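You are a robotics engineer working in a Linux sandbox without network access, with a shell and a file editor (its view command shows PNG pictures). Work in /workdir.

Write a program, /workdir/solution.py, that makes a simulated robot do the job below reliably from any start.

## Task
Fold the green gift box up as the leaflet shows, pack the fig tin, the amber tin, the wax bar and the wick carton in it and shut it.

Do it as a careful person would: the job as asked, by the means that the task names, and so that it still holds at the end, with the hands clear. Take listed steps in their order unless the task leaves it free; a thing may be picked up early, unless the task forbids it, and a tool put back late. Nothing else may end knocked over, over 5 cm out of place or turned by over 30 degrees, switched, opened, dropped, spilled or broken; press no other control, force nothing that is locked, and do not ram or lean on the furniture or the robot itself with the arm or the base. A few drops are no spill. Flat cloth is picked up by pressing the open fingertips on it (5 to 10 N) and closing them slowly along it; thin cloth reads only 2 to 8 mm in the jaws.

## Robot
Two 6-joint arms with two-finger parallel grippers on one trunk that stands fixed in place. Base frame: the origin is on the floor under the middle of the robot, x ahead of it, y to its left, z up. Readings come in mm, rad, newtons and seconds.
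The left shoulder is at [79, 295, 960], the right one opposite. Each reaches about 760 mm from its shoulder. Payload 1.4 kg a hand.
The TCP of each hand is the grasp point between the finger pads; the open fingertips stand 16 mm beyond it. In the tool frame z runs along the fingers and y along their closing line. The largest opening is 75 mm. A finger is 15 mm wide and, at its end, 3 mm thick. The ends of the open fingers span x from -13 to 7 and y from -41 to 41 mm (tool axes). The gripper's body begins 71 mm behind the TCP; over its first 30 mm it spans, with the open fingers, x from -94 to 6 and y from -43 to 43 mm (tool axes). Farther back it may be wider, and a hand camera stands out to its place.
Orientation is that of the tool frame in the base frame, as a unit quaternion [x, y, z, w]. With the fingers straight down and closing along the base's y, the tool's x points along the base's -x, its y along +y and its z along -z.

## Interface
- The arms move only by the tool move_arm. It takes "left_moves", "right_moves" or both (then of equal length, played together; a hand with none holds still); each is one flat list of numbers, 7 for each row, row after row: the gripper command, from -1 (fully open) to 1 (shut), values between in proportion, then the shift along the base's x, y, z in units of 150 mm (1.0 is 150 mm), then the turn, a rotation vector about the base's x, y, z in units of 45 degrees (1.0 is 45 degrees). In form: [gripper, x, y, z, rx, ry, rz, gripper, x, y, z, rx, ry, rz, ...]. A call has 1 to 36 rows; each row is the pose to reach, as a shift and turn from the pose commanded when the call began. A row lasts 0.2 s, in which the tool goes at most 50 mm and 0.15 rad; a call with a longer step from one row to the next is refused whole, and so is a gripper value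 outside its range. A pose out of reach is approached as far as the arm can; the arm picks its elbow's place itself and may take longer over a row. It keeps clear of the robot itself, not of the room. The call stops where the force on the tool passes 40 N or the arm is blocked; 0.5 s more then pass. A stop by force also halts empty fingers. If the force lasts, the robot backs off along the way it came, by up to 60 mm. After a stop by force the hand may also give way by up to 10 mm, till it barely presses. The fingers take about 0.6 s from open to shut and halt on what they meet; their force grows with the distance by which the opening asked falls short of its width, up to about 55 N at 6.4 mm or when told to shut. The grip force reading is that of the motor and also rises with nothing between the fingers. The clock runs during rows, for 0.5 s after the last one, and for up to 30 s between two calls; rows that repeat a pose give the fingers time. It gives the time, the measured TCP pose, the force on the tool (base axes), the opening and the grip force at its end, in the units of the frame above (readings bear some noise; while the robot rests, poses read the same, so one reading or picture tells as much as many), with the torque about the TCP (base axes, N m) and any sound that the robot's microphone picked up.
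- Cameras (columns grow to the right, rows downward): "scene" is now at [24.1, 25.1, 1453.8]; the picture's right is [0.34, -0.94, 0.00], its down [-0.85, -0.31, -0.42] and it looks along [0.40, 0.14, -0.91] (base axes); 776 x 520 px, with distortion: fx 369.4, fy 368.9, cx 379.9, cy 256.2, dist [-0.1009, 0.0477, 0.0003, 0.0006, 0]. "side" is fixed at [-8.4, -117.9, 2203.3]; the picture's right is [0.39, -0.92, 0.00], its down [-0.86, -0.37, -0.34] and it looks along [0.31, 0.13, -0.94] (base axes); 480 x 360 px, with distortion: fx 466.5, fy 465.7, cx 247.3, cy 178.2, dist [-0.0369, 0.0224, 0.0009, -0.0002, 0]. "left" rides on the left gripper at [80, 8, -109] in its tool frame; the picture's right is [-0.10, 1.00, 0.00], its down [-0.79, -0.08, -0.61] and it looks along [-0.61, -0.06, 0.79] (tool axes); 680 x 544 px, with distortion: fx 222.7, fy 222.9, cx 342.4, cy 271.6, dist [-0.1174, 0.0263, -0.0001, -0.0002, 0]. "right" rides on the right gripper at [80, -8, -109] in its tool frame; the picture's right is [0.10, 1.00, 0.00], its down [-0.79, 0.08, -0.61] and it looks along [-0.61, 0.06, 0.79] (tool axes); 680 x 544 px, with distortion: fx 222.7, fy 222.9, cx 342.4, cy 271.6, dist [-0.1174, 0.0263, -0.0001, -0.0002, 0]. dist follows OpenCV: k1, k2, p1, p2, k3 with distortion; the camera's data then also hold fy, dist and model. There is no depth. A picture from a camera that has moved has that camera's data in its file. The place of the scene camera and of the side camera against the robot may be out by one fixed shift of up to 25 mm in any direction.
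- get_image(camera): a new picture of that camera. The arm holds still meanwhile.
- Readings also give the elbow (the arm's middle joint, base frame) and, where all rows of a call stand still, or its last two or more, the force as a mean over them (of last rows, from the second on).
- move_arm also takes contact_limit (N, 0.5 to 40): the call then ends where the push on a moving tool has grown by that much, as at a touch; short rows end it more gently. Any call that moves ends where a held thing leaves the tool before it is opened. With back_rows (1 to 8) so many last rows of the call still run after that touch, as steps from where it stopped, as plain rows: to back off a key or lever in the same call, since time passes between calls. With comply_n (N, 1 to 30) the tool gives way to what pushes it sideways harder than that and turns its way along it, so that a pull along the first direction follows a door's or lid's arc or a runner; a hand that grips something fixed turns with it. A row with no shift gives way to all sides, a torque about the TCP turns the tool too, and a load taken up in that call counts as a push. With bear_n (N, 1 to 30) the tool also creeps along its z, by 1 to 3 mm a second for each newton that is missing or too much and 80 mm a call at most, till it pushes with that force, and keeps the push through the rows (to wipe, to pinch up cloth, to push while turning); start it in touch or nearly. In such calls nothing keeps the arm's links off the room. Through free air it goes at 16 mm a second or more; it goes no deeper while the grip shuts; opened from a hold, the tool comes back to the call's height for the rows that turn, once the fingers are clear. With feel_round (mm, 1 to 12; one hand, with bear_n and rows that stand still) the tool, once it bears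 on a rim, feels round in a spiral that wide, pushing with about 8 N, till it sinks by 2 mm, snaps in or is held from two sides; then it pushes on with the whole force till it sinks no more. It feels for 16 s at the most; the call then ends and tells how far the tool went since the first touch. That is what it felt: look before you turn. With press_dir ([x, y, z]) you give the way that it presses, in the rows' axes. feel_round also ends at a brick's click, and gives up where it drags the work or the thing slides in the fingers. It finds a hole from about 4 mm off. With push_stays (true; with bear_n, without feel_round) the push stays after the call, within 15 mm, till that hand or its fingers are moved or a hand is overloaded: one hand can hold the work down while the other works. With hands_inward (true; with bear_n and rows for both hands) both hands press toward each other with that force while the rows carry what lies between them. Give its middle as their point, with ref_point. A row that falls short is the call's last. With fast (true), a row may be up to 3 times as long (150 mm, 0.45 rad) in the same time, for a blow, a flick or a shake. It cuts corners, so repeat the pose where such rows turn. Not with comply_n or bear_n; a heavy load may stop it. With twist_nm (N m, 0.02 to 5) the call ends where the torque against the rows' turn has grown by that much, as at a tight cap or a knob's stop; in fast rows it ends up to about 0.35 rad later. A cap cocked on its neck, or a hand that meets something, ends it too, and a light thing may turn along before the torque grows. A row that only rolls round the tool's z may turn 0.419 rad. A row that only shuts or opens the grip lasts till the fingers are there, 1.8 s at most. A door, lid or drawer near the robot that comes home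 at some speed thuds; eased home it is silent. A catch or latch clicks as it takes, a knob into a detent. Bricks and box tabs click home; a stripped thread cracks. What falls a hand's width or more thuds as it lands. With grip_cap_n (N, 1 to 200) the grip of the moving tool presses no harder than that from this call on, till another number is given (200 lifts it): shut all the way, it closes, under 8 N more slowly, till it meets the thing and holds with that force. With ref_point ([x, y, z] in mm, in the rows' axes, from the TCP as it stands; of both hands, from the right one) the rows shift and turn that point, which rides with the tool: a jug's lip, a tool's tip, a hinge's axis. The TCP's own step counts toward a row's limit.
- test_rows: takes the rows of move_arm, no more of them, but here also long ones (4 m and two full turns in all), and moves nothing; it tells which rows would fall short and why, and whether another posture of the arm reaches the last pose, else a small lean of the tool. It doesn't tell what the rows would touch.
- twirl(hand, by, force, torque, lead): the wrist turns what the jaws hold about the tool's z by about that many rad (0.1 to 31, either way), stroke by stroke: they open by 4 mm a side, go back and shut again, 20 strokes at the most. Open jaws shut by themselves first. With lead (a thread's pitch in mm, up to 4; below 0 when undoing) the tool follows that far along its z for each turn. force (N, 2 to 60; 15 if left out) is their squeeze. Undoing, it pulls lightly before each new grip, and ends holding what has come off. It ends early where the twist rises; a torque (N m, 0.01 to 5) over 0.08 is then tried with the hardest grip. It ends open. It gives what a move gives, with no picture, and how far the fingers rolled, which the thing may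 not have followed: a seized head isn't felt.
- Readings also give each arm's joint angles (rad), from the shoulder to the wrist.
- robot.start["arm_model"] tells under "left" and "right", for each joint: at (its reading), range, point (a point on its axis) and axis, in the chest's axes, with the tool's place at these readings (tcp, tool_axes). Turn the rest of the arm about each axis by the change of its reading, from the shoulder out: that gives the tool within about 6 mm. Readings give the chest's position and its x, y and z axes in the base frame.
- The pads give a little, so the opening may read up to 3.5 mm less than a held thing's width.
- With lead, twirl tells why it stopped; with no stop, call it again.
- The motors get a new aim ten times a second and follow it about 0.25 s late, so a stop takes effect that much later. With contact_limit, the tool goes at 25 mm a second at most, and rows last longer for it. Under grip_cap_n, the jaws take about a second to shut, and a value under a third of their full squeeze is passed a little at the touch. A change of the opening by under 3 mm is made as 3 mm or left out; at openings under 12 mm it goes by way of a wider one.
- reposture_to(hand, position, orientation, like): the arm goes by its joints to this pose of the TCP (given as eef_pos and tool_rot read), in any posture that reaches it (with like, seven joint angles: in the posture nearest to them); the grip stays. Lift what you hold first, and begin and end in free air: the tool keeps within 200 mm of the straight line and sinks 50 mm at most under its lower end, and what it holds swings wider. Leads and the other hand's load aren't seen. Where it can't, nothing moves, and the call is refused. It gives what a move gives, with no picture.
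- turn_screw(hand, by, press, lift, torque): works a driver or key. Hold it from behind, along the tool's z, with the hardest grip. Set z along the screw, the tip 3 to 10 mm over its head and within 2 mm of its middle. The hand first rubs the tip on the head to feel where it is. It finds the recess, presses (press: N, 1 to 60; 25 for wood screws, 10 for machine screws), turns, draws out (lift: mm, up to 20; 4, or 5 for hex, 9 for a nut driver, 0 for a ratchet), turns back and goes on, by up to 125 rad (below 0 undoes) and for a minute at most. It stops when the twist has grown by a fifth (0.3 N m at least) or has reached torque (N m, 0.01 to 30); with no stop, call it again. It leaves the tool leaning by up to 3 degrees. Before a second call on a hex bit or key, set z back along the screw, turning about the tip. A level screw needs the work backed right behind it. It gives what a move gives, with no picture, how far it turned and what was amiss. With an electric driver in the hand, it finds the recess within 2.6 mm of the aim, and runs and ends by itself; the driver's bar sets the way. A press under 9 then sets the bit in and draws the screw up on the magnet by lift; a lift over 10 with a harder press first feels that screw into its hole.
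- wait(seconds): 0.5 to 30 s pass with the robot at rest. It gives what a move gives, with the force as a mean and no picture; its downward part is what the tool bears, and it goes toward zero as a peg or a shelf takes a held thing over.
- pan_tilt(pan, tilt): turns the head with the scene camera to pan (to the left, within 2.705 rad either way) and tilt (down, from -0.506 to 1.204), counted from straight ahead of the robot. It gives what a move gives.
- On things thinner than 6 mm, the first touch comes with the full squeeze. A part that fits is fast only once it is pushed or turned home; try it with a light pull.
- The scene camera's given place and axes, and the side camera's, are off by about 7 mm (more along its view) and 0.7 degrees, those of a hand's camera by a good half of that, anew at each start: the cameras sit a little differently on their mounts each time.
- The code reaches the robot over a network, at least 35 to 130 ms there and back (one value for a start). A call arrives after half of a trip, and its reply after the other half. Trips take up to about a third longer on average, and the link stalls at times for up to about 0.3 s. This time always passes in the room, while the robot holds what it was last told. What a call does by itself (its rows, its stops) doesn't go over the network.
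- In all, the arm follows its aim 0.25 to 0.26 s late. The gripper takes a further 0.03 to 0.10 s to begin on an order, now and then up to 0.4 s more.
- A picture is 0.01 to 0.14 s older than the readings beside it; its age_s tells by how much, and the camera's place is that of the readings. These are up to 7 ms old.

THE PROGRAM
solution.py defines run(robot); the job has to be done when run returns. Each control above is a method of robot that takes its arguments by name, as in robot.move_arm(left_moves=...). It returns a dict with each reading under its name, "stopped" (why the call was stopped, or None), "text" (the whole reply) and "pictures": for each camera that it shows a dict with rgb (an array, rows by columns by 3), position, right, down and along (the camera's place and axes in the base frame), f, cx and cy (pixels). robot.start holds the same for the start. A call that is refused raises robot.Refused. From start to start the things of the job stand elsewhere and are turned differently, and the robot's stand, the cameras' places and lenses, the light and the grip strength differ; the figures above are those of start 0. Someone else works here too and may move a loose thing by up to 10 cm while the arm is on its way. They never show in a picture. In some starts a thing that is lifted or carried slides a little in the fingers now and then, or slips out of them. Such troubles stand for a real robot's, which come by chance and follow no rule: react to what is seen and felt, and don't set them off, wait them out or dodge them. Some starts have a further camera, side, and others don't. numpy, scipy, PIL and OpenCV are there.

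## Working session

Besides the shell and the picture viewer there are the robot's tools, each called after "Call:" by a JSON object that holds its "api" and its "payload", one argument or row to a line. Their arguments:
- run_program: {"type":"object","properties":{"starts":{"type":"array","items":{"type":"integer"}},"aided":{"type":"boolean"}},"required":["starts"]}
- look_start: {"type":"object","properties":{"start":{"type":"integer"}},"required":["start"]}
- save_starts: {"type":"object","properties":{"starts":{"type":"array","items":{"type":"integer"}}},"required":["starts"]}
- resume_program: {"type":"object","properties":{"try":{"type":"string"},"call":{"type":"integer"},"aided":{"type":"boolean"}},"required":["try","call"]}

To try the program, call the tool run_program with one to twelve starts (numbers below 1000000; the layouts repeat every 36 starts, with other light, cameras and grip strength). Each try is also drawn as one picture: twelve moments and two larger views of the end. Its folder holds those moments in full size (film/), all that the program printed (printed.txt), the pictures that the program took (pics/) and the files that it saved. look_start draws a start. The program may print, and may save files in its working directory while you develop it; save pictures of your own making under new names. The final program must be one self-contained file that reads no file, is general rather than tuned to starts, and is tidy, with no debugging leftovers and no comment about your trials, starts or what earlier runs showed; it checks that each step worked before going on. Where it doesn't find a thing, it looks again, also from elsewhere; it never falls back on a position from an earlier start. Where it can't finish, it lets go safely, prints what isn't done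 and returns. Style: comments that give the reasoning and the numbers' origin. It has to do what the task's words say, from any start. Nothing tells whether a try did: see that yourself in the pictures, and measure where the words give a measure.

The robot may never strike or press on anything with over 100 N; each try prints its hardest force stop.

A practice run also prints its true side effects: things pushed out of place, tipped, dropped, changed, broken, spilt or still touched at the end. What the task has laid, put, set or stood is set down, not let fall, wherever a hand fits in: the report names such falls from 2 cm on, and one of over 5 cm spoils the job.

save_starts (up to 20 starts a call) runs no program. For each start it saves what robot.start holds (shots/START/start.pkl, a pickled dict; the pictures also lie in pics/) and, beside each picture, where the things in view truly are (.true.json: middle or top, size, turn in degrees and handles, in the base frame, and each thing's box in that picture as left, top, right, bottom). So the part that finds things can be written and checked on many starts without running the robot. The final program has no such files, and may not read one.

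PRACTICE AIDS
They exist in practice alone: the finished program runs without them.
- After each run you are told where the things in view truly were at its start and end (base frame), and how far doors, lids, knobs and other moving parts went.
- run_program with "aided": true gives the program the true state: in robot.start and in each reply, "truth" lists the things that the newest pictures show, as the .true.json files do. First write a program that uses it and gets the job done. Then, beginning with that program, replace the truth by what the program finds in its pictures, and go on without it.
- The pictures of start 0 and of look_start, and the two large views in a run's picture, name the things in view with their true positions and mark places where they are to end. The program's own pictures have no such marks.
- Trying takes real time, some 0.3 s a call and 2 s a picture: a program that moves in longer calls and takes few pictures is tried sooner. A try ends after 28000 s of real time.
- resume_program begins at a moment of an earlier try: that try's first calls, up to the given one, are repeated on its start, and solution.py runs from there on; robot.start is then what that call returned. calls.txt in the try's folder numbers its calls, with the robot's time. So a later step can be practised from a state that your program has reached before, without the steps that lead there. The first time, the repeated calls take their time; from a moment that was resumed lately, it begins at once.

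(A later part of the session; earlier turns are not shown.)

```bash
cd /workdir; cat new/d_moves.py
```

```text
class Hand:
    """One hand of the rig, with a frame of its own on the box: x ahead of the robot, y outward to the
    hand's side, z up. So one description of a way serves both hands and all flaps."""

    def __init__(self, rig, name, turn=0, origin=(0, 0), outward=0):
        self.rig, self.name, self.flip = rig, name, np.diag([1.0, outward or SIDE[name], 1])
        self.M = rz(turn) @ self.flip
        self.origin = self.M @ (*origin, 0)

    def at(self, place, attitude, width=None, point=TIP, push=(0, 0, 0)):
        M = self.M
        return self.rig.at(self.origin + M @ place, M @ attitude @ self.flip, width, self.flip @ point, M @ push)

    def go(self, *way, **options):
        self.rig.move({self.name: way}, **options)

    def drive(self, most, *way, **options):
        return self.rig.drive(self.name, way, most, **options)

    def where(self, point=TIP):
        return (self.rig.where(self.name, self.flip @ point) - self.origin) @ self.M

    def attitude(self):
        return self.M.T @ self.rig.attitude(self.name) @ self.flip

    def look(self, *how):
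        return self.rig.look(self.name, *how)

    def grip(self, width):
        """The next move starts with this order to the fingers."""
        p, R, _, wrench = self.rig.aim[self.name]
        self.rig.aim[self.name] = p, R, width, wrench

    def rise(self):
        """Waypoints that take the push off and lead straight up, clear of the card."""
        if self.name in self.rig.parked:
            return []
        (p, R, *_), true = self.rig.aim[self.name], self.rig.pose(self.name)[0]
        # In free air the hand rests within 10 mm of its aim; farther off, something holds it back.
        p = p if np.linalg.norm(p - true) < 10 else true
        climb = max(0, self.rig.box()[1][2] + self.rig.ceiling() - (p + R @ TIP)[2])
        return [(p, R, None, np.zeros(6)), self.rig.within_reach(self.name, (p + climb * Z, R, None, np.zeros(6)))]

    def park(self):
        self.rig.park(self.name)


def down(force):
    return 0, 0, -force


def ray(degrees):
    """In a crease's frame: the direction of its flap when that is folded by an angle."""
    return rx(degrees) @ Y


def corner(nod, y=0):
    """The part of a fingertip that meets the table when the hand leans forward by nod."""
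    return 1.5 + 4.5 * np.clip(nod / 10, -1, 1), y, 16


def near(name, angle, span):
    """Guesses for a look: a fold at angles 10 degrees apart."""
    return [{name: a} for a in np.arange(max(0, angle - span), angle + span + 1, 10)]


# ---------------------------------------------------------------- sides and ears

EARS = [f"{side} {end} ear" for side in HANDS for end in ("front", "back")]


def hold(hand, x, y, tilt=20, nod=0, force=14):
    """Pins the card to the table with the shut fingers."""
    R, tip = rx(-tilt) @ ry(-nod), corner(nod)
    hand.go(*hand.rise(), hand.at((x, y, 75), R, 0, tip), hand.at((x, y, 14), R, 0, tip))
    hand.go(hand.at((x, y, 0), R, 0, tip), hand.at((x, y, 0), R, 0, tip, down(force)), step=8)


def at_side(rig, side, name, turn):
    """A hand in the frame of a side's crease; it faces the lid, or with a turn of 180 the front."""
    return Hand(rig, name, turn, (0, HALF_V), -SIDE[side] if turn else SIDE[side])


def pry(rig, side, name, turn=0, nod=0, force=24, cap=12, tilt=26):
    hand = at_side(rig, side, name, turn)

    def at(y, z, roll, width, finger, push=0):
        return hand.at((0, y, z), rx(roll) @ ry(-nod), width, corner(nod, finger), down(push))

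    rig.park(OTHER[name])
    hand.go(*hand.rise(), at(WALL + 6, 75, -2, 75, 37.5))
    hand.go(at(WALL + 6, 10, -2, 75, 37.5), step=15)
    hand.look()
    y = WALL - 34.3
    hand.go(at(y + 1, 0, -2, 75, 0), at(y + 1, 0, -2, 75, 0, 7),
            *(at(y, 0, -2, w, 0, f) for w, f in ((70, 7), (65, 7), (65, 7), (65, force))), step=8, rest=0)
    hand.grip(0)
    y -= 32.5
    hand.go(*(at(y, 0, roll, 0, -31.5, force) for roll in (3, tilt)), rest=3, grip_cap_n=cap)
    hand.grip(75)
    hand.go(at(y, 0, tilt, 75, -31.5), at(y, 50, 10, 75, -31.5), grip_cap_n=200)
    rig.unsure(2, 1)
    rig.folds[side + " side"] = 10
    hand.park()


def sweep(rig, side, name, turn=0, nod=0, pin=0):
    """The hand of that name stands a side up, while the other pins the card at u = pin."""
    hand, holder, fold = at_side(rig, side, name, turn), Hand(rig, OTHER[name], -rig.placed()[2]), side + " side"
    R, tip = rx(-38) @ ry(-nod), corner(nod)

    def arc(angle, radius, point, normal=0, radial=0):
        return hand.at(radius * ray(angle), R, 0, point, rx(angle) @ (0, -radial, normal))

    hold(holder, *((pin, -15 * SIDE[side], 0) @ holder.M)[:2], nod=nod)
    hand.go(*hand.rise(), hand.at((0, WALL + 15, 75), R, 0, tip), hand.at((0, WALL + 15, 25), R, 0, tip))
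    hand.go(hand.at((0, WALL + 11, 7), R, 0, tip), step=15)
    hand.look({fold: 6})
    start = rig.folds[fold]
    if start < 5:
        raise Blocked(f"the {fold} lies too flat for a finger to get under it")
    if start < 45:
        y = WALL - 2 - 24 * ruler(start)[1]
        hand.go(hand.at((0, WALL + 7, 1), R, 0, tip), hand.at((0, y, 1), R, 0, tip), hand.at((0, y, 1), R, 0, tip, (0, -3, 0)), step=5)
        hand.go(*(arc(a, WALL, (tip[0], -4.5, 6), 4, 2.5) for a in np.arange(start + 3, 56, 8)), step=8)
    else:
        hand.go(arc(25, WALL - 10, (tip[0], -3, 16)), arc(45, WALL - 10, (tip[0], -3, 16)), step=10)
    hand.go(*(arc(a, WALL - 10, (tip[0], -3, 16), 4) for a in (65, 80, 95, 110)), step=10)
    hand.drive(12, *(arc(a, WALL - 10, (tip[0], -3, 16), 4) for a in (125, 140, 152, 160, 160, 160)), step=10, rest=2)
    hand.go(*(arc(a, WALL - 10, tip) for a in np.linspace(150, 45, 6)), step=15)
    rig.folds.update({fold: 88, side + " front ear": -33, side + " back ear": -33})
    rig.play.update({side + " front ear": 4, side + " back ear": 4})


def side_moves(rig, side, prying=None, sweeping=None):
    if rig.folds[side + " side"] < 6:
        pry(rig, side, *prying or [side])
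    sweep(rig, side, *sweeping or [side])


def ear_moves(rig, ear, peak=165):
    side, end = ear.split()[0], -1 if "front" in ear else 1
    hand, holder, start = Hand(rig, side), Hand(rig, OTHER[side]), min(rig.folds[ear], 40)

    def arc(angle, off=4, force=0):
        tilt = np.interp(angle, (0, 90, 150), (25, 15, 5))
        R = lean(-70, tilt, -120) if end < 0 else lean(-90, tilt)
        c, s = ruler(angle)
        normal = np.array([end * s, c, 0])
        return np.array([end * (62.7 + 42 * c), 87 - 42 * s, 22]) + off * normal, R, 0, TIP, -force * normal

    hold(holder, *((92, 10, 15, 10) if end < 0 else (-80, 5, 17)))
    (u, v, z), R = arc(start, 20)[:2]
    hand.go(*hand.rise(), hand.at((u, v, 80), R, 0), hand.at((u, v, z), R), step=20)
    hand.go(*(hand.at(*arc(a, 4, 2.5)) for a in np.linspace(start + 10, peak, 16)), step=10, rest=5)
    hand.go(*(hand.at(*arc(a, 8)) for a in range(peak, 49, -20)), step=15)


# ---------------------------------------------------------------- front and back wall

FACE, END = (1.5, -4.5, 6), (1.5, -3, 16)   # where the inner side of a shut fingertip meets a flap


def front_moves(rig):
    hand, holder = Hand(rig, "left", 90, (-60, HALF_U)), Hand(rig, "right")
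    R, length, wall = rx(-38), 100.3, dict.fromkeys(LOCKED[:3], 6)

    def arc(angle, radius, point, normal=0, radial=0):
        return hand.at(radius * ray(angle), R, 0, point, rx(angle) @ (0, -radial, normal))

    def brace(angle, radius, tilt, width, force=4):
        return hand.at(radius * ray(angle), rx(-tilt), width, (1.5, width / 2, 16), force * ray(angle + 90))

    def grasp(depth, angle, width=None, pitch=0, push=0):
        p = (WALL - depth) * ray(angle) + (22 - 240, HALF_V, 0)
        return holder.at(ry(pitch) @ p + (240, 0, 0), ry(pitch) @ rx(angle - 90) @ rz(180) @ ry(-43), width, push=down(push))

    def over(phi, d, tilt, force=0, width=None):
        p = CARD / 2 * Z + WALL * ray(91) + 5.9 * ray(90 + min(0.8 * phi, 110)) + d * ray(90 + phi) + 2 * ray(phi)
        span = (np.interp(phi, (0, 60, 100, 125), (25, 14, 6, 1)) - p[1]) / ruler(tilt)[0]
        return hand.at(p, rx(-tilt), width or span, (1.5, -span / 2, 16), -force * ray(min(phi, 90)))

    def astride(tilt, depth, width, push=3, twist=0):
        return hand.at((14, CARD / 2, WALL + 1), rz(twist) @ rx(tilt) @ ry(6), width, (1.5, width / 2, 16 - depth), down(push))

    def fold_over():
        hand.go(*hand.rise(), hand.at((0, length + 15, 75), R, 0), hand.at((0, length + 15, 25), R))
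        hand.go(hand.at((0, length + 11, 7), R), step=15)
        hand.look()
        if rig.folds["front wall"] < 15:
            holder.go(grasp(23, 94, pitch=6), step=10)
            hand.go(hand.at((0, length - 20, 4), R), step=8)
            rig.folds.update({"front wall": 12, "wall top": 5, "inner wall": 5})
        rig.move({"right": [grasp(23, 94), grasp(23, 94, push=12)], "left": [hand.at((0, length - 26, 5), R, push=(0, -1, -1))]}, step=8)
        rig.unsure(3, 1)
        hand.look(wall)
        if rig.folds["wall top"] + rig.folds["inner wall"] < 50 or rig.folds["front wall"] < 30:
            hand.drive(8, *(hand.at((0, y, 3), R, push=(0, -3, 0)) for y in (62, 52, 42)), step=6)
            hand.go(*(arc(a, 46, FACE, 4, 2) for a in (28, 38, 48, 56)), step=8)
            hand.drive(8, *(arc(a, 38, END, 4) for a in (65, 75, 85, 91, 91)), step=8, rest=2)
            hand.go(hand.at((0, 4, 60), rx(-45), 0, push=(0, -3, 0)), step=10)
            hand.drive(14, *(over(phi, max(10, 22 - phi / 5), 45, 5 + phi / 25) for phi in (0, 15, 30, 45, 60, 75, 90)), step=10, rest=2)
            hand.drive(14, *(over(phi, 10, 40, 8) for phi in (100, 110, 120)), step=10, rest=2)
            for phi, tilt, force, width in ((130, 40, 11, 20), (140, 35, 9, 17), (148, 30, 7, 13)):
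                hand.go(over(phi, 10, tilt, force, width), rest=3)
            hand.go(over(135, 16, 30, 2), over(135, 28, 24, 2), over(142, 38, 16, 2), over(150, 40, 6, 2), step=10, rest=2)
        else:
            hand.go(brace(20, 60, 38, 65, 0), brace(25, 32, 38, 65, 0), step=10)
            hand.drive(9, *(brace(a, 32, 38, 65) for a in (45, 60, 75, 86, 91)),
                       *(brace(91, *how) for how in ((32, 38, 45), (30, 26, 38), (26, 16, 34), (18, 8, 30))), step=5, rest=2)

    holder.go(*holder.rise(), grasp(-35, rig.folds["right side"], 40))
    holder.look()
    holder.go(grasp(23, rig.folds["right side"]), step=15)
    holder.grip(0)
    holder.go(grasp(23, rig.folds["right side"]), rest=3)
    holder.go(grasp(23, 94))
    rig.folds["right side"] = 92
    rig.unsure(3, 1)
    if rig.folds["front wall"] > 80:
        hand.go(*hand.rise(), hand.at((80, -3, 75), rx(-5), 45))
        hand.look()
        hand.go(hand.at((80, -3, 35), rx(-5)), hand.at((20, -3, 22), rx(-5)), step=20)
    else:
        fold_over()
    for tilt, depth, width in ((4, 38, 28), (4, 38, 19), (2, 36, 12.5)):
        hand.go(astride(tilt, depth, width), step=4, rest=3)
    if rig.opening("left") > 16 or hand.where()[2] > 20:
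        raise Blocked("the inner wall does not come down")
    for tilt, depth, force, twist in ((6, 35, 0, 0), (9, 35, 0, 0), (9, 35, 0, -5), (9, 35, 0, -10), (9, 38, 6, -10), (9, 40, 12, -10), (9, 41, 16, -10),
                                      (9, 42, 12, -5), (6, 45, 6, 0), (2, 46, 3, 0)):
        hand.go(astride(tilt, depth, 12.5, force, twist), turn=0.02, rest=2)
    hand.go(astride(2, 42, 20), rest=3)
    hand.go(hand.at((20, -3, 22), rx(-5), 45), hand.at((80, -3, 35), rx(-5)), hand.at((100, -3, 70), rx(0)), hand.at((115, -3, 70), rz(60), 0))
    rig.folds.update(dict.fromkeys(LOCKED[3:], 90))
    rig.unsure(2, 1)
    hand.look(dict.fromkeys(LOCKED[:3], 4), [dict(zip(LOCKED, angles)) for angles in ((90, 80, 99), (52, 50, 60), (42, 35, 68))])
    if rig.folds["front wall"] > 80:
        hand.go(hand.at((115, -4, 50), rz(60), 0), step=8, rest=3)
        for force in (8, 16, 24, 30):
            hand.go(hand.at((115, -4, 50), rz(60), 0, push=down(force)), rest=3)
        hand.go(hand.at((115, -4, 50), rz(60)), hand.at((115, -4, 90), rz(60)))
        rig.locked = "click" in rig.heard
    hand.park()
    holder.go(grasp(23, 90))
    holder.grip(40)
    holder.go(grasp(23, 90), grasp(23, 90), grasp(-35, 90), step=15)


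LOCKED = ["front wall", "wall top", "inner wall", "left side", "right side", "left front ear", "right front ear"]


def clamp(rig):
    """The left hand takes the finished front wall, which is stiff enough to hold the box by, and
    slides the box to its stand."""
    holder = Hand(rig, "left", 90, (0, HALF_U))
    if not rig.clamped:
        holder.go(*holder.rise(), holder.at((0, -3, 80), rx(0), 36))
        holder.look()
        holder.go(holder.at((0, -3, 22), rx(0)), step=15)
        holder.grip(0)
        holder.go(holder.at((0, -3, 22), rx(0)), rest=3)
        rig.clamped = True
    if not rig.at_stand(6, 2):
        way = []
        for pose in np.linspace(rig.placed(), rig.stand, 5)[1:]:
            rig.place(pose)
            way.append(holder.at((0, -3, 22), rx(0)))
        holder.go(*way, step=15, turn=0.08, rest=3)
        rig.unsure(3, 2)
        rig.look("scene")
    return holder


def unclamp(rig, park=True):
    if rig.clamped:
        holder, rig.clamped = Hand(rig, "left", 90, (0, HALF_U)), False
        holder.grip(24)
        holder.go(holder.at((0, -3, 22), rx(0)), rest=3)
        holder.go(holder.at((0, -3, 58), rx(0)), holder.at((0, 40, 80), rx(-15)), step=20)
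        if park:
            holder.park()
        rig.unsure(2, 1)


def back_moves(rig):
    holder, hand = clamp(rig), Hand(rig, "right", 90, (0, HALF_U))
    R, length = rx(-42), 211.8

    def arc(angle, radius, point, normal=0):
        return hand.at(radius * ray(angle), R, 0, point, normal * ray(angle + 90))

    def pitch(angle, push=0):
        return holder.at(rx(-angle) @ (0, -3, 22), rx(-angle), push=down(push))

    hand.go(*hand.rise(), hand.at((0, length + 20, 75), R, 0), hand.at((0, length + 15, 12), R))
    hand.look()
    holder.go(pitch(8), rest=3)
    hand.go(hand.at((0, length - 14, 5), R), step=8)
    holder.go(pitch(0), pitch(0, 6))
    hand.go(*(arc(a, r, FACE) for a, r in ((8, 210), (16, 211), (24, 212), (32, 212), (40, 212), (48, 212))), step=15)
    hand.go(*(arc(a, 202, END, 1) for a in (56, 64, 72, 80, 88, 93)), step=15, rest=3)
    hand.go(*(arc(a, r, TIP) for a, r in ((80, 202), (70, 202), (60, 202), (45, 205), (42, 245))), step=20)
    rig.folds["back wall"] = 32


# ---------------------------------------------------------------- wings, flap and lid

# For each flap of the lid: where its crease is taken and how that lies, in the frame of the lid's
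# crease; the box's turn and the hand's nod at which the right arm reaches it.
WINGS = "left wing", "right wing"
LID_FOLDS = {"left wing": ((82.1, 78, 0), -90, -122, 44), "right wing": ((-82.1, 78, 0), 90, -48, -25), "flap": ((-10, 123.2, 0), 0, -88, 20)}


def on_lid(rig, name, up, place, attitude, width, point, push=(0, 0, 0)):
    """A waypoint in the frame of a crease on the lid; up is 1 with the lid as it rests, 0 with it pressed flat."""
    crease, turn = LID_FOLDS[name][:2]
    wall = up * rig.folds["back wall"]
    L = rx(wall + up * rig.folds["lid"])
    C = L @ rz(turn)
    return Hand(rig, "right", 90, (0, HALF_U)).at(CARD / 2 * Z + WALL * ray(wall) + L @ crease + C @ place, C @ attitude, width, point, C @ push)


def bend_moves(rig, name):
    hand, nod = Hand(rig, "right"), LID_FOLDS[name][3]
    peak, low = (108, 0.4) if name == "flap" else (115, 1)

    def at(place, roll, width, up=1.0):
        return on_lid(rig, name, up, place, rx(roll - 90) @ ry(-nod), width, corner(nod))

    def pinch(angle):
        return at(17 * ray(angle), angle, 0, np.interp(angle, (40, peak), (1, low)))

    clamp(rig)
    hand.go(*hand.rise(), at((0, 58, 12), 40, 40))
    hand.look()
    hand.go(at((0, 17, 0), 40, 40), step=20)
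    hand.grip(0)
    hand.go(pinch(40), rest=3)
    hand.go(*(pinch(angle) for angle in (65, 85, peak)), rest=3)
    hand.go(pinch(85), pinch(60))
    hand.grip(30)
    hand.go(pinch(60), pinch(60), at(65 * ray(60), 60, 30))
    hand.look({"back wall": 6, name: 6}, near(name, 40, 40))


def flatten_moves(rig, name):
    hand, (nod, flip) = Hand(rig, "right"), (0, 1) if name == "left wing" else (-20, -1)

    def squeeze(y, z, push=18, up=0.0, lift=0, inward=0):
        w = np.hypot(y + 47, z)
        R = rx(np.degrees(np.arctan2(z, y + 47))) @ ry(-nod) @ rz(90 - 90 * flip)
        return on_lid(rig, name, up, (0, -47, lift), R, w, corner(flip * nod, -flip * w / 2), (0, -inward, -push))

    hand.go(*hand.rise(), squeeze(28, 0, 0, 0.5, 90))
    hand.look({name: 5})
    hand.go(*(squeeze(28, 0, 0, up) for up in (1, 0.5, 0.1)), step=15)
    hand.go(squeeze(28, 2, 0), squeeze(28, 2), step=6)
    for y, z, force in ((17, 10, 0), (8, 22, 2), (-4, 27, 4), (-17, 22, 5), (-23, 13, 5), (-23, 3, 3), (-23, -2, 2)):
        hand.go(squeeze(y, z, inward=force), step=5, turn=0.07)
    hand.go(squeeze(-22, 13), squeeze(-15, 22), squeeze(-2, 27), squeeze(10, 15), squeeze(10, 0, 0, 0.3, 10), squeeze(10, 0, 0, 0.5, 70), step=15)
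    rig.unsure(3, 2)
    hand.look({"back wall": 10, name: 6}, near(name, 80, 30))


def shut_moves(rig):
    hand, other = (Hand(rig, name, 90, (0, HALF_U), -1) for name in ("right", "left"))
    hinge, heel, span = (-10, 0, WALL + CARD / 2), (-10, 0.8, 38), 66

    def lift(angle, radius, depth, force=0.0):
        return hand.at((-10, 0, 0) + radius * ray(angle), rx(-42) @ ry(-10), 0, (1.5, 0, 16 - depth), force * ray(angle + 90))

    def push(angle, radius=59, width=span, force=1.0):
        return hand.at(hinge + radius * ray(angle) + 0.8 * ray(angle - 90), rx(-40) @ ry(-10), width, corner(10, -width / 2), force * ray(angle + 90))

    def rock(tilt, forward, force):
        return hand.at(heel + span * ray(180 - tilt), rx(-tilt) @ ry(-10), span, corner(10, -span / 2), (0, -forward, -force))

    def finger(y, z, force=0):
        return other.at((0, y, z), rx(55), 0, push=(0, force, 0))

    def tuck(lid, flap, depth, force=0):
        _, y, z = hinge + 123.2 * ray(lid) + depth * ray(lid + flap) + 0.8 * ray(lid + flap - 90)
        return finger(y, max(z, 59), force)

    rest = rig.folds["back wall"]
    clamp(rig)
    hand.go(*hand.rise(), hand.at((0, 240, 130), rx(-42) @ ry(-10), 0))
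    hand.look()
    hand.go(lift(rest - 6, 200, 14), lift(rest - 6, 172, 14))
    hand.go(*(lift(a, 172, 14) for a in np.arange(min(rest, 49), 50, 8)), step=15)
    hand.go(*(lift(a, 150, 0, 0.5) for a in (58, 66, 74, 82, 88)), step=15, rest=2)
    rig.folds["back wall"] = 80
    unclamp(rig, False)
    other.go(finger(-165, 62))
    other.look({"back wall": 8, "lid": 6})
    other.go(finger(-150, 46), finger(-133, 36), step=10)
    hand.go(push(92, 95, 0), push(96, 80, 33), push(100), step=8, rest=2)
    for angles in ((110, 120), (130, 138), (144, 149)):
        hand.go(*map(push, angles), step=6, rest=2)
    rig.folds.update({"back wall": 89, "lid": 61})
    other.go(finger(-170, 62), finger(-172, 115), tuck(150, 20, 40))
    other.look({"back wall": 2, "lid": 6, "flap": 6})
    lid = np.clip(rig.folds["back wall"] + rig.folds["lid"], 144, 157) + 2
    for flap, force in ((50, 0), (70, 1), (90, 3), (112, 4)):
        rig.move({"left": [tuck(lid, flap, 29, force)], "right": [rock(40, 0.7 * force, 1)]}, step=6, rest=2)
    for share in (0.25, 0.5, 0.75, 1):
        rig.move({"left": [tuck(lid + share * (167 - lid), 112 - 4 * share, 29, 4)], "right": [rock(40 - 18 * share, 2, 2)]}, step=4, rest=2)
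    rig.move({"left": [finger(-128, 66), finger(-165, 90)], "right": [rock(22, 0, 2)]}, step=8)
    for tilt, force in ((16, 3), (10, 4), (9, 8)):
        hand.go(rock(tilt, 1, force), step=4, rest=3)
    hand.go(rock(10, 0, 0), hand.at((-10, 10, 60), rx(-15) @ ry(-10), span, corner(10, span / 2)), step=8)
    rig.folds.update(SHUT)


def press_moves(rig):
    """Presses a lid home that stands a little open, near its front edge."""
    hand = Hand(rig, "left", 90, (0, HALF_U))
    hand.go(*hand.rise(), hand.at((0, -25, 90), rx(0), 0))
    hand.go(hand.at((0, -25, WALL - 2), rx(0)), hand.at((0, -25, WALL - 2), rx(0), push=down(5)), step=5, rest=3)
    hand.go(hand.at((0, -25, 90), rx(0)), step=15)


SHUT = dict.fromkeys(FOLDS, 90)
```

```bash
cd /workdir; cat new/c_rig.py; cat new/dev.py
```

```text
# ---------------------------------------------------------------- the robot

# Measured on the arms: how far each joint trails its command (rad), and its stiffness (N m/rad).
FRICTION = np.array([0.005, 0.012, 0.008, 0.007, 0.006, 0.007])
STIFFNESS = np.array([80, 80, 80, 20, 20, 10.0])

# One Kalman filter holds all that the readings do not tell: each arm's fixed joint errors, a
# smaller part of them that only holds near the posture of the last look, the scene camera's error
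# (mm, rad) and the box's pose (mm, rad).
FIXED = {"left": slice(0, 6), "right": slice(6, 12)}
LOCAL = {"left": slice(12, 18), "right": slice(18, 24)}
SCENE, BOX = slice(24, 30), slice(30, 36)
FIXED_SD = np.radians([1, 1, 1, 2.5, 2.5, 2.5])
LOCAL_SD = np.radians([0.15, 0.15, 0.2, 0.3, 0.3, 0.3])
SCENE_SD = np.repeat([15, np.radians(1)], 3)
VIEW_SD = np.repeat([0.4, np.radians(0.15)], 3)


def slid(shift, turn):
    """The filter's added doubt once the box may have slid by about so many mm and degrees."""
    return np.diag(np.r_[np.zeros(BOX.start), shift, shift, 0, 0, 0, np.radians(turn)] ** 2)


def between(a, b, f):
    """The pose that lies the fraction f of the way from a to b, with whatever numbers follow it."""
    return (a[0] + f * (b[0] - a[0]), turned(f * turn_of(b[1] @ a[1].T)) @ a[1],
            *(u + f * (v - u) for u, v in zip(a[2:], b[2:])))


class Blocked(Exception):
    """A move that ended early, or a look that does not show what it should: the step has to begin anew."""


class Rig:
    """Moves the hands to true poses, given in the box's frame, and keeps track of the box."""

    def __init__(self, robot):
        self.robot = robot
        self.x = np.zeros(36)
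        self.P = np.diag(np.r_[FIXED_SD, FIXED_SD, LOCAL_SD, LOCAL_SD, SCENE_SD, np.zeros(6)] ** 2)
        self.folds, self.play = dict.fromkeys(FOLDS, 0.0), {}
        self.parked, self.adrift, self.barred = set(), set(), {hand: [] for hand in HANDS}
        self.clamped, self.locked, self.goods, self.heard = False, False, {}, ""
        self.table = self.leaflet = self.stand = self.load = None
        self.read(robot.start)
        self.looked_at = dict(self.q)
        self.sent, self.aim, self.slack, self.mount = {}, {}, {}, {}
        for hand in HANDS:
            self.settle(hand, 75)

    def read(self, reply):
        self.reply = reply
        self.heard += str(reply.get("heard", ""))
        self.q = {hand: np.delete(np.array(reply[hand + "_joint angles"]), 2) for hand in HANDS}

    def reading(self, hand):
        return np.array(self.reply[hand + "_eef_pos"]), Rotation.from_quat(self.reply[hand + "_tool_rot"]).as_matrix()

    def opening(self, hand):
        return self.reply[hand + "_grip_width"]

    def force(self, hand):
        return np.array(self.reply.get(hand + "_mean force", self.reply[hand + "_ft_force"])) @ self.box()[0]

    def settle(self, hand, width):
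        """Takes the hand's measured pose as the commanded one, as the robot does after a stop."""
        self.sent[hand] = self.reading(hand)
        self.aim[hand] = (*self.pose(hand), width, np.zeros(6))
        self.slack[hand] = np.zeros(6)
        self.adrift.discard(hand)

    # ---- what is known

    def nearness(self, hand, q):
        return np.exp(-np.sum((q - self.looked_at[hand]) ** 2) / 1.5)

    def error(self, hand, q, x):
        return x[FIXED[hand]] + self.nearness(hand, q) * x[LOCAL[hand]]

    def pose(self, hand, x=None):
        """The true pose of a TCP in the base frame."""
        return forward(hand, self.q[hand] + self.error(hand, self.q[hand], self.x if x is None else x))

    def box(self, x=None):
        b = (self.x if x is None else x)[BOX]
        return turned([b[3], b[4], 0]) @ turned(b[5] * Z), b[:3] + TABLE * Z

    def where(self, hand, point=TIP):
        """A point of the tool in the box's frame."""
        (p, R), (B, origin) = self.pose(hand), self.box()
        return (p + R @ point - origin) @ B

    def attitude(self, hand):
        return self.box()[0].T @ self.aim[hand][1] @ DOWN

    def placed(self):
        """The box's x, y and yaw."""
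        return np.array([*self.x[BOX][:2], np.degrees(self.x[BOX][5])])

    def place(self, pose):
        self.x[BOX][[0, 1, 5]] = *pose[:2], np.radians(pose[2])

    def at_stand(self, shift, turn):
        off = self.placed() - self.stand
        return np.hypot(*off[:2]) < shift and abs(off[2]) < turn

    def rims(self):
        """Points some 12 mm apart on all rims of the card, in the base frame."""
        B, origin = self.box()
        return rim_points(frames(self.folds), RIM_POINT[::3], RIM_PANEL[::3]) @ B.T + origin

    def ceiling(self):
        """A height over the table at which fingertips pass over all of the card."""
        return max(75, self.rims()[:, 2].max() - TABLE + 25)

    def unsure(self, shift, turn):
        self.P = self.P + slid(shift, turn)

    def camera(self, name, view, x=None):
        """The true axes and place of a camera in the base frame."""
        x = self.x if x is None else x
        if name == "scene":
            return turned(x[SCENE][3:]) @ view.given[0], view.given[1] + x[SCENE][:3]
        (p, R), (Rm, tm) = self.pose(name, x), self.mount[name]
        return R @ Rm, p + R @ tm

    def picture(self, name):
        view = View(self.robot.get_image(camera=name)["pictures"][name])
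        view.given = view.R, view.t
        if name in HANDS:
            view.R, view.t = self.mount[name]
            for solid in (RACKS, *((FINGER + self.opening(name) / 2 * Y) * (1, side, 1) for side in (-1, 1))):
                view.cover(solid)
            if self.load and self.load[1] == name:
                view.cover(in_hand(self.load[0], self.load[3], 1.15))
        return view

    def over_table(self, name, view=None):
        """A view with its true pose, counted so that the table top is at its nominal height."""
        view = view or self.picture(name)
        view.R, t = self.camera(name, view)
        view.t = t - self.x[BOX][2] * Z
        return view

    def look(self, name, loose=None, guesses=({},), view=None):
        """Measures the box in a picture, with the folds that have play or are given as loose (by their
        standard deviation). Each guess is a set of angles to start from. Returns the fit."""
        view, loose = view or self.picture(name), {**self.play, **(loose or {})}
        errors = {hand: self.error(hand, self.q[hand], self.x) for hand in HANDS}
        if name in HANDS:
            keep, part = self.nearness(name, self.q[name]), LOCAL[name]
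            self.x[part] *= keep
            self.P[part] *= keep
            self.P[:, part] *= keep
            self.P[part, part] += np.diag((1 - keep ** 2) * LOCAL_SD ** 2)
            self.looked_at[name] = self.q[name]

        def relative(x):
            (R, t), (B, origin) = self.camera(name, view, x), self.box(x)
            return B.T @ R, (t - origin) @ B

        def change(x):
            R, t = relative(x)
            return np.r_[t - t0, turn_of(R @ R0.T)]

        view.R, view.t = R0, t0 = relative(self.x)
        H = np.stack([change(self.x + 1e-4 * e) / 1e-4 for e in np.eye(len(self.x))], 1)

        def search(P, loose, seeds):
            doubt = H @ P @ H.T + np.diag(VIEW_SD ** 2)
            return P, doubt, best_fit(fit_blank(view, doubt, {**self.folds, **guess}, loose, seed) for guess in guesses for seed in seeds)

        found = search(self.P, loose, [0])
        self.last = view, found[2]
        if found[2] is None:
            return None
        # A right fit finds 70 to 100 % of the rims that are in the open, a wrong one mostly under 60 %.
        # Where few are found, the box may have slid, and is searched farther round.
        if found[2].fits.mean() < 0.75:
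            wider = search(self.P + slid(10, 4), {fold: max(sd, 6) for fold, sd in loose.items()}, range(2 + 16 // len(guesses)))
            if wider[2] and wider[2].fits.mean() > max(found[2].fits.mean(), 0.55) + 0.08:
                found = wider
        self.last = view, found[2]
        if found[2].fits.mean() < 0.58:
            raise Blocked("the box is not as expected")
        self.P, doubt, fit = found
        correction, left_over, folds = fit[:3]
        gain = self.P @ H.T @ np.linalg.inv(doubt)
        x0 = self.x
        for _ in range(3):
            self.x = self.x + gain @ (correction - change(self.x) + H @ (self.x - x0)) - (self.x - x0)
        self.P = self.P - gain @ (doubt - left_over) @ gain.T
        self.P = (self.P + self.P.T) / 2
        self.folds = folds
        for hand, (p, R, *rest) in self.aim.items():
            q = inverse(hand, p, R) + self.error(hand, self.q[hand], self.x) - errors[hand]
            self.aim[hand] = (*forward(hand, q), *rest)
        return fit

    # ---- moving

    def at(self, place, attitude, width=None, point=TIP, push=(0, 0, 0)):
        """A waypoint: a point of the tool at a place in the box's frame, pushing there with a force."""
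        B, origin = self.box()
        R, force = B @ attitude @ DOWN, B @ push
        return origin + B @ place - R @ point, R, width, np.r_[force, np.cross(R @ point, force) / 1000]

    def within_reach(self, hand, waypoint):
        """A waypoint in free air, shifted toward the shoulder or away from it if the arm needs that."""
        p, R, *rest = waypoint
        inward = (SHOULDER * (1, -SIDE[hand], 1) - p) * (1, 1, 0)
        for shift in (0, 15, -15, 30, -30, 50, -50, 80, -80, 120, 160):
            place = p + shift * inward / np.linalg.norm(inward)
            q = self.joints(hand, place, R)
            if leeway(q) > 0.03 and room(hand, q) > 0:
                return place, R, *rest
        return waypoint

    def sample(self, ways, step, turn):
        """Cuts the hands' ways into rows that keep in time with each other."""
        rows, last = {hand: [] for hand in ways}, {hand: self.aim[hand] for hand in ways}
        for k in range(max(map(len, ways.values()))):
            legs, n = {}, 1
            for hand, way in ways.items():
                a, (p, R, width, wrench) = last[hand], way[min(k, len(way) - 1)]
                last[hand] = b = p, R, a[2] if width is None else width, wrench
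                r, qa, qb = turn_of(R @ a[1].T), inverse(hand, *a[:2]), inverse(hand, p, R)
                # A wide roll goes the way round that the wrist can take, which may be the longer one.
                roll = 0 if qa is None or qb is None else abs(qb[5] - qa[5])
                legs[hand] = a, b, (qa, qb) if roll > 1.5 else None
                n = max(n, np.linalg.norm(p - a[0]) / step,
                        max(np.linalg.norm(r), roll * (roll > 1.5)) / turn + np.linalg.norm((wrench - a[3])[:3]) / 8)
            for hand, (a, b, q) in legs.items():
                for f in np.linspace(0, 1, int(np.ceil(n - 1e-6)) + 1)[1:]:
                    p, R, *rest = between(a, b, f)
                    rows[hand].append((p, forward(hand, q[0] + f * (q[1] - q[0]))[1] if q else R, *rest))
        return rows

    def joints(self, hand, p, R, width=None, wrench=np.zeros(6)):
        """The joint angles to ask for so that the soft arm gets to a waypoint and pushes as that says;
        None where it is too short."""
        q = inverse(hand, p, R)
        if q is None:
            return None
        if wrench.any():
            _, _, points, axes = chain(hand, q)
            q = q + (np.cross(axes, (p - points) / 1000) @ wrench[:3] + axes @ wrench[3:]) / STIFFNESS
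        return q - self.error(hand, q, self.x)

    def commands(self, hand, rows):
        """The poses and grips to command for rows; each joint is led by what it trails its command by."""
        joints, out = [self.joints(hand, *row) for row in (self.aim[hand], *rows)], []
        if any(q is None for q in joints):
            raise Blocked(f"the {hand} arm is too short")
        for before, q, row in zip(joints, joints[1:], rows):
            self.slack[hand] = np.clip(self.slack[hand] + 3 * (q - before), -FRICTION, FRICTION)
            out.append((*forward(hand, q + self.slack[hand]), 1 - row[2] / 37.5))
        return out

    def move(self, ways, step=35, turn=0.12, rest=1, carrying=False, **options):
        """Leads each hand through its waypoints, by at most step mm and turn rad a row."""
        self.parked -= set(ways)
        aims = {hand: r + r[-1:] * rest for hand, r in self.sample(ways, step, turn).items()}
        commands = {hand: self.commands(hand, r) for hand, r in aims.items()}
        done, count = 0, len(next(iter(aims.values())))
        while done < count:
            rows, last = [], {hand: (*self.sent[hand], commands[hand][done][2]) for hand in aims}
            for k in range(done, count):
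                now = {hand: c[k] for hand, c in commands.items()}
                # The robot takes 50 mm and 0.15 rad a row at the most, and 36 rows a call.
                n = 1 + int(max(max(np.linalg.norm(now[hand][0] - last[hand][0]) / 49,
                                    np.linalg.norm(turn_of(now[hand][1] @ last[hand][1].T)) / 0.147) for hand in aims))
                if len(rows) + n > 36:
                    break
                rows += [(k, {hand: between(last[hand], now[hand], (i + 1) / n) for hand in aims}) for i in range(n)]
                last = now
            self.read(self.robot.move_arm(**options, **{hand + "_moves": [
                float(v) for p, R, grip in (row[hand] for _, row in rows)
                for v in (np.clip(grip, -1, 1), *(p - self.sent[hand][0]) / 150, *turn_of(R @ self.sent[hand][1].T) / (np.pi / 4))]
                for hand in aims}))
            options.pop("grip_cap_n", None)
            stop = self.reply["stopped"]
            short = re.search(r"(left|right) hand out of reach.*?\(row (\d+): ([^;]*); short by ([\d.]+) mm and ([\d.]+)", self.reply["text"])
            if short and not stop:
                self.fall_short(short[1], rows[:int(short[2])], aims, float(short[4]), float(short[5]), "other arm" not in short[3])
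                raise Blocked(f"the {short[1]} hand falls short: {short[3]}")
            row = re.search(r"in row (\d+)", stop or "")
            k = rows[min(int(row[1]), len(rows)) - 1 if row else -1][0]
            for hand in aims:
                self.aim[hand], self.sent[hand] = aims[hand][k], last[hand][:2]
            if not stop:
                done = k + 1
            elif carrying or "left the tool" not in stop:
                for hand in HANDS:
                    self.settle(hand, self.aim[hand][2])
                raise Blocked(stop)
            else:
                # Card that gives way between the fingers is also reported as a thing that has left them.
                # Any stop takes the push off both hands, so the other one gets its command anew.
                for hand in HANDS:
                    aims.setdefault(hand, [self.aim[hand]] * count)
                    commands.setdefault(hand, [(*self.sent[hand], 1 - self.aim[hand][2] / 37.5)] * count)
                    self.sent[hand] = self.reading(hand)
                done = max(k, done + 1) if done < count - 1 else done

    def fall_short(self, hand, rows, aims, mm, rad, for_good):
        """Notes a call that ended with a hand so far short of the last of these rows. Its command is then
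        known only roughly, till it next parks."""
        k, asked = rows[-1]
        before = rows[-2][1][hand] if len(rows) > 1 else self.sent[hand]
        step = max(np.linalg.norm(asked[hand][0] - before[0]), 1), max(np.linalg.norm(turn_of(asked[hand][1] @ before[1].T)), 0.01)
        for name in aims:
            self.aim[name], self.sent[name] = aims[name][k], asked[name][:2]
        self.sent[hand] = (between(self.sent[hand], before, min(1, mm / step[0]))[0], between(self.sent[hand], before, min(1, rad / step[1]))[1])
        self.adrift.add(hand)
        if for_good:
            self.barred[hand].append(self.joints(hand, *self.aim[hand]))

    def drive(self, hand, way, most, **options):
        """Leads a hand through waypoints against a load. Their push is only a first guess: after each
        one it is scaled by what makes up for the soft arm's lag, to so many N at the most. Returns the last lag."""
        scale = lag = 1
        for p, R, width, wrench in way:
            force = np.linalg.norm(wrench[:3])
            scale = min(scale, most / force)
            self.move({hand: [(p, R, width, scale * wrench)]}, **options)
            (at, axes), along = self.pose(hand), wrench[:3] / force
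            lag = (p + R @ TIP - at - axes @ TIP) @ along
            _, _, points, axes = chain(hand, self.q[hand])
            give = ((np.cross(axes, at - points) @ along) ** 2 / STIFFNESS).sum() / 1000
            scale = max(0, scale + 0.8 * lag / give / force)
        return lag

    def jump(self, hand, waypoint):
        """Goes through free air by the joints; this also makes the commanded pose exactly known."""
        p, R = forward(hand, self.joints(hand, *waypoint[:2]))
        self.read(self.robot.reposture_to(hand=hand, position=p.tolist(), orientation=Rotation.from_matrix(R).as_quat().tolist()))
        self.settle(hand, self.aim[hand][2])
        self.sent[hand], self.aim[hand] = (p, R), (*waypoint[:2], *self.aim[hand][2:])
        self.parked.discard(hand)

    def park(self, hand):
        """Takes a hand up and aside, leaning away from the box so that the scene camera sees all of it."""
        if hand not in self.parked:
            rest = np.array([360, SIDE[hand] * 230, TABLE + self.ceiling() + 55]), rx(-20 * SIDE[hand]) @ DOWN
            self.move({hand: [*Hand(self, hand).rise(), (*rest, None, np.zeros(6))]})
            if hand in self.adrift:
                self.jump(hand, rest)
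            self.parked.add(hand)

    def stand_back(self):
        """Takes both arms out of the scene camera's view of the table."""
        for hand in HANDS:
            if self.pose(hand)[0][2] < 940:
                self.park(hand)
            self.jump(hand, (np.array([260, SIDE[hand] * 370, 1000]), DOWN))
            self.parked.add(hand)


import pickle, glob
LOG=open('log.txt','w')
def log(*a): print(*a,file=LOG,flush=True)
np.set_printoptions(linewidth=200,formatter={'float':lambda x:'%.0f'%x})
def f1(v,n=1): return '['+' '.join('%.*f'%(n,x) for x in v)+']'
def short(n): return ''.join(w[0] for w in n.split())
LONG={short(n):n for n in FOLDS}; LONG.update(lf='flap',llw='left wing',rlw='right wing')
def draw(view,folds,sc=1):
    im=cv2.resize(np.clip(view.rgb*min(2.2,150/np.percentile(view.rgb,75)),0,255).astype(np.uint8),None,fx=sc,fy=sc,interpolation=cv2.INTER_CUBIC)
    for n,(Rn,tn) in frames(folds).items():
        poly=PANELS[n][3]; pts=np.vstack([np.linspace(a,b,8) for a,b in zip(poly,np.roll(poly,-1,0))])
        uv=np.clip((view.project(np.c_[pts,0*pts[:,0]]@Rn.T+tn)+.5)*sc-.5,-5000,5000)
        cv2.polylines(im,[(uv*16).astype(np.int32)],True,(255,0,255),1,cv2.LINE_AA,4)
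    return im
class Tap:
    def __init__(s,robot): s.r=robot; s.start=robot.start; s.Refused=robot.Refused; s.truth={}; s.n=0; s.fresh=set(); s.take(robot.start)
    def take(s,r):
        t=r.get('truth') or []
        t=t.get('things',[]) if isinstance(t,dict) else t
        if t: s.fresh={x['name'][15:].replace('lid ','') for x in t}
        for x in t: s.truth[x['name']]=x
    def __getattr__(s,k):
        def f(**kw):
            r=getattr(s.r,k)(**kw); s.n+=1; s.take(r)
            for l in r.get('text','').split('\n'):
                if re.search('click|sound|heard|thud|crack',l): log('    SOUND',s.n,l[:150])
            if r.get('stopped'): log('    STOP',s.n,r['stopped'][11:70])
            return r
        return f
class DevRig(Rig):
    quiet=False; cheat=False
    def restore(s,run,name):
        d=pickle.load(open(sorted(glob.glob(f'/workdir/runs/{run}*/state_{name}.pkl'))[0],'rb')); tr=s.robot.truth
        s.robot.n=d.pop('_n'); s.robot.truth=d.pop('_truth'); s.robot.truth.update(tr); s.__dict__.update(d)
    def save(s,name,say=True):
        d={k:v for k,v in s.__dict__.items() if k not in ('robot','reply','last','q')}; d['_n']=s.robot.n; d['_truth']=s.robot.truth
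        pickle.dump(d,open(f'state_{name}.pkl','wb'))
        if say: log('SAVED',name,'at call',s.robot.n)
    def tfolds(s):
        return {n[15:].replace('lid ','') :t['now'] for n,t in s.robot.truth.items() if n.startswith('green') and 'now' in t}
    def angles(s):
        now={short(n):a for n,a in s.tfolds().items()}; old=s.__dict__.setdefault('told',{}); b=s.robot.truth.get('green gift box')
        out=['%s=%.0f'%(n,a) for n,a in sorted(now.items()) if abs(a-old.get(n,0))>1.4]; old.update({n:a for n,a in now.items() if abs(a-old.get(n,0))>1.4})
        if now.get('fw',0)>80 and now.get('iw',0)>80 and now.get('bw',0)<5:
            a=np.cumsum([now[k] for k in ('fw','wt','iw')]); tip=(-65.5,.75)+sum(l*ruler(x)*(-1,1) for l,x in zip((48.6,5.9,48),a)); out=['TIP',f1(tip),f1([now[k] for k in ('fw','wt','iw')])]
        if b:
            c=np.r_[b['centre'],wrap(b['yaw']+90),b['tilt']]
            if np.abs(c-old.get('box',0)).max()>1.1: out.append('BOX'+str(c)); old['box']=c
        return ' '.join(out)
    def tbox(s):
        b=s.robot.truth.get('green gift box')
        if not b: return ''
        B,o=s.box(); return 'box %s %.0f off %s %.1f%s'%(o[:2],np.degrees(s.x[35]),o+.75*Z-b['centre'],wrap(np.degrees(s.x[35])-b['yaw']-90),' tilt %s'%b['tilt'] if b['tilt'] else '')
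    def look(s,name,loose=None,guesses=({},),view=None):
        p0=s.where(name) if name in HANDS else 0; before=dict(s.folds); fit='RAISED'
        try:
            fit=Rig.look(s,name,loose,guesses,view); return fit
        finally:
            v,f=s.last; tf=s.tfolds()
            pickle.dump((name,s.pic,v.R,v.t,before,s.folds,tf,f and (f.correction,f.folds),s.robot.truth.get('green gift box')),open('look_%03d.pkl'%s.robot.n,'wb'))
            bad=[n for n in FOLDS if n in tf and n in s.robot.fresh and abs(s.folds[n]-tf[n])>5]
            log('   look',s.robot.n,name[0],'NONE' if fit is None else fit if fit=='RAISED' else '','%d/%d'%(f.fits.sum(),len(f.fits)) if f else '',s.where(name)-p0 if name in HANDS else '',s.tbox(),
                ' '.join('%s=%.0f(%.0f)'%(short(n),s.folds[n],tf.get(n,np.nan)) for n in {*(loose or ()),*bad}),'OFF' if bad else '')
    def resid(s,h):
        q=inverse(h,*s.aim[h][:2]); e=q-s.error(h,q,s.x)-s.q[h]
        log('   resid',h[0],1000*e,'slack',f1(s.slack[h]/FRICTION),'q',f1(q))
    def picture(s,name):
        v=Rig.picture(s,name); s.pic=s.robot.n; return v
    def move(s,ways,note='',pt=TIP,**kw):
        B,o=s.box(); rows=s.sample(ways,kw.get('step',30),kw.get('turn',.11))
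        for h in rows:
            m=min(leeway(s.joints(h,*r)) for r in rows[h])
            if m<0.04: log('LIMIT',h,round(m,2))
        try: Rig.move(s,ways,**kw)
        finally:
            r=s.reply
            extra=[l[:170].replace('hand out of reach, approached as far as the arm can','SHORT') for l in r['text'].split('\n') if not l.startswith(('t:','left_','right_','chest','head','left joints','right joints'))]
            for h in rows:
                p,R=rows[h][-1][:2]
                if extra or note or not s.quiet: log(' .',s.robot.n,note,h[0],(p+R@pt-o)@B,'is',s.where(h,pt),'F',s.force(h),'w%.1f g%.0f'%(s.opening(h),r[h+'_grip_force']),extra or '',s.angles())
def start(robot,state=None):
    r=DevRig(Tap(robot))
    if state: r.restore(*state)
    return r

import time,traceback
_attempt,_sight=attempt,sight
def attempt(rig,what,step,check,tries=4):
    done=rig.__dict__.setdefault('done',set())
    if what in done and 'aside' not in what: return
    def st(c):
        log('TRY',what,c,'call',rig.robot.n); rig.save('%d'%rig.robot.n,False)
        try: step(c)
        except Blocked as e: log('BLOCKED',e); raise
    def ch():
        ok=check(); log('  =>',what,ok,'|',' '.join('%s=%.0f'%(short(n),a) for n,a in rig.tfolds().items() if abs(a)>3)); return ok
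    _attempt(rig,what,st,ch,tries); done.add(what)
def sight(rig,name,view,least=0.8):
    pose,q=locate_good(view,name,lambda place: inside_table(rig,place)>0); t=rig.robot.truth.get(name); b=rig.robot.truth.get('green gift box')
    ok=_sight(rig,name,view,least)
    log('   sight',rig.robot.n,name,'%.2f'%q,pose if pose is not None else '',*(('off',pose[:2]-t['centre'][:2]-(rig.box()[1]-b['centre'])[:2],'z',t['centre'][2],'tilt',t['tilt']) if t and pose is not None else ()))
    return ok
def devrun(robot,state=None,last=None,quiet=False):
    r=start(robot,state); r.quiet=quiet; names=[f.__name__[6:] for f in STAGES]; t0=time.time()
    try:
        for f in STAGES[0 if not state else names.index(state[1])+1 if state[1] in names else r.stage:names.index(last)+1 if last else None]:
            r.stage=STAGES.index(f); f(r); r.save(f.__name__[6:])
            if f is stage_survey: log('PLAN',r.table,r.leaflet,r.first,*('%s%.1f'%(p,m) for p,m in zip(r.stands.values(),r.margins.values())))
        let_go(r); log('END OK')
    except Exception as e:
        log('END',type(e).__name__,e); log(traceback.format_exc()[-900:] if not isinstance(e,Unfinished) else '')
    r.picture('scene'); b=r.robot.truth.get('green gift box')
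    if b: log('FINAL',' '.join('%s=%.0f'%(short(n),a) for n,a in r.tfolds().items()),*[(np.array(t['centre'])-b['centre'])@rz(b['yaw']+90) for t in map(r.robot.truth.get,GOODS) if t],'calls',r.robot.n,'%.0fs'%(time.time()-t0))
```

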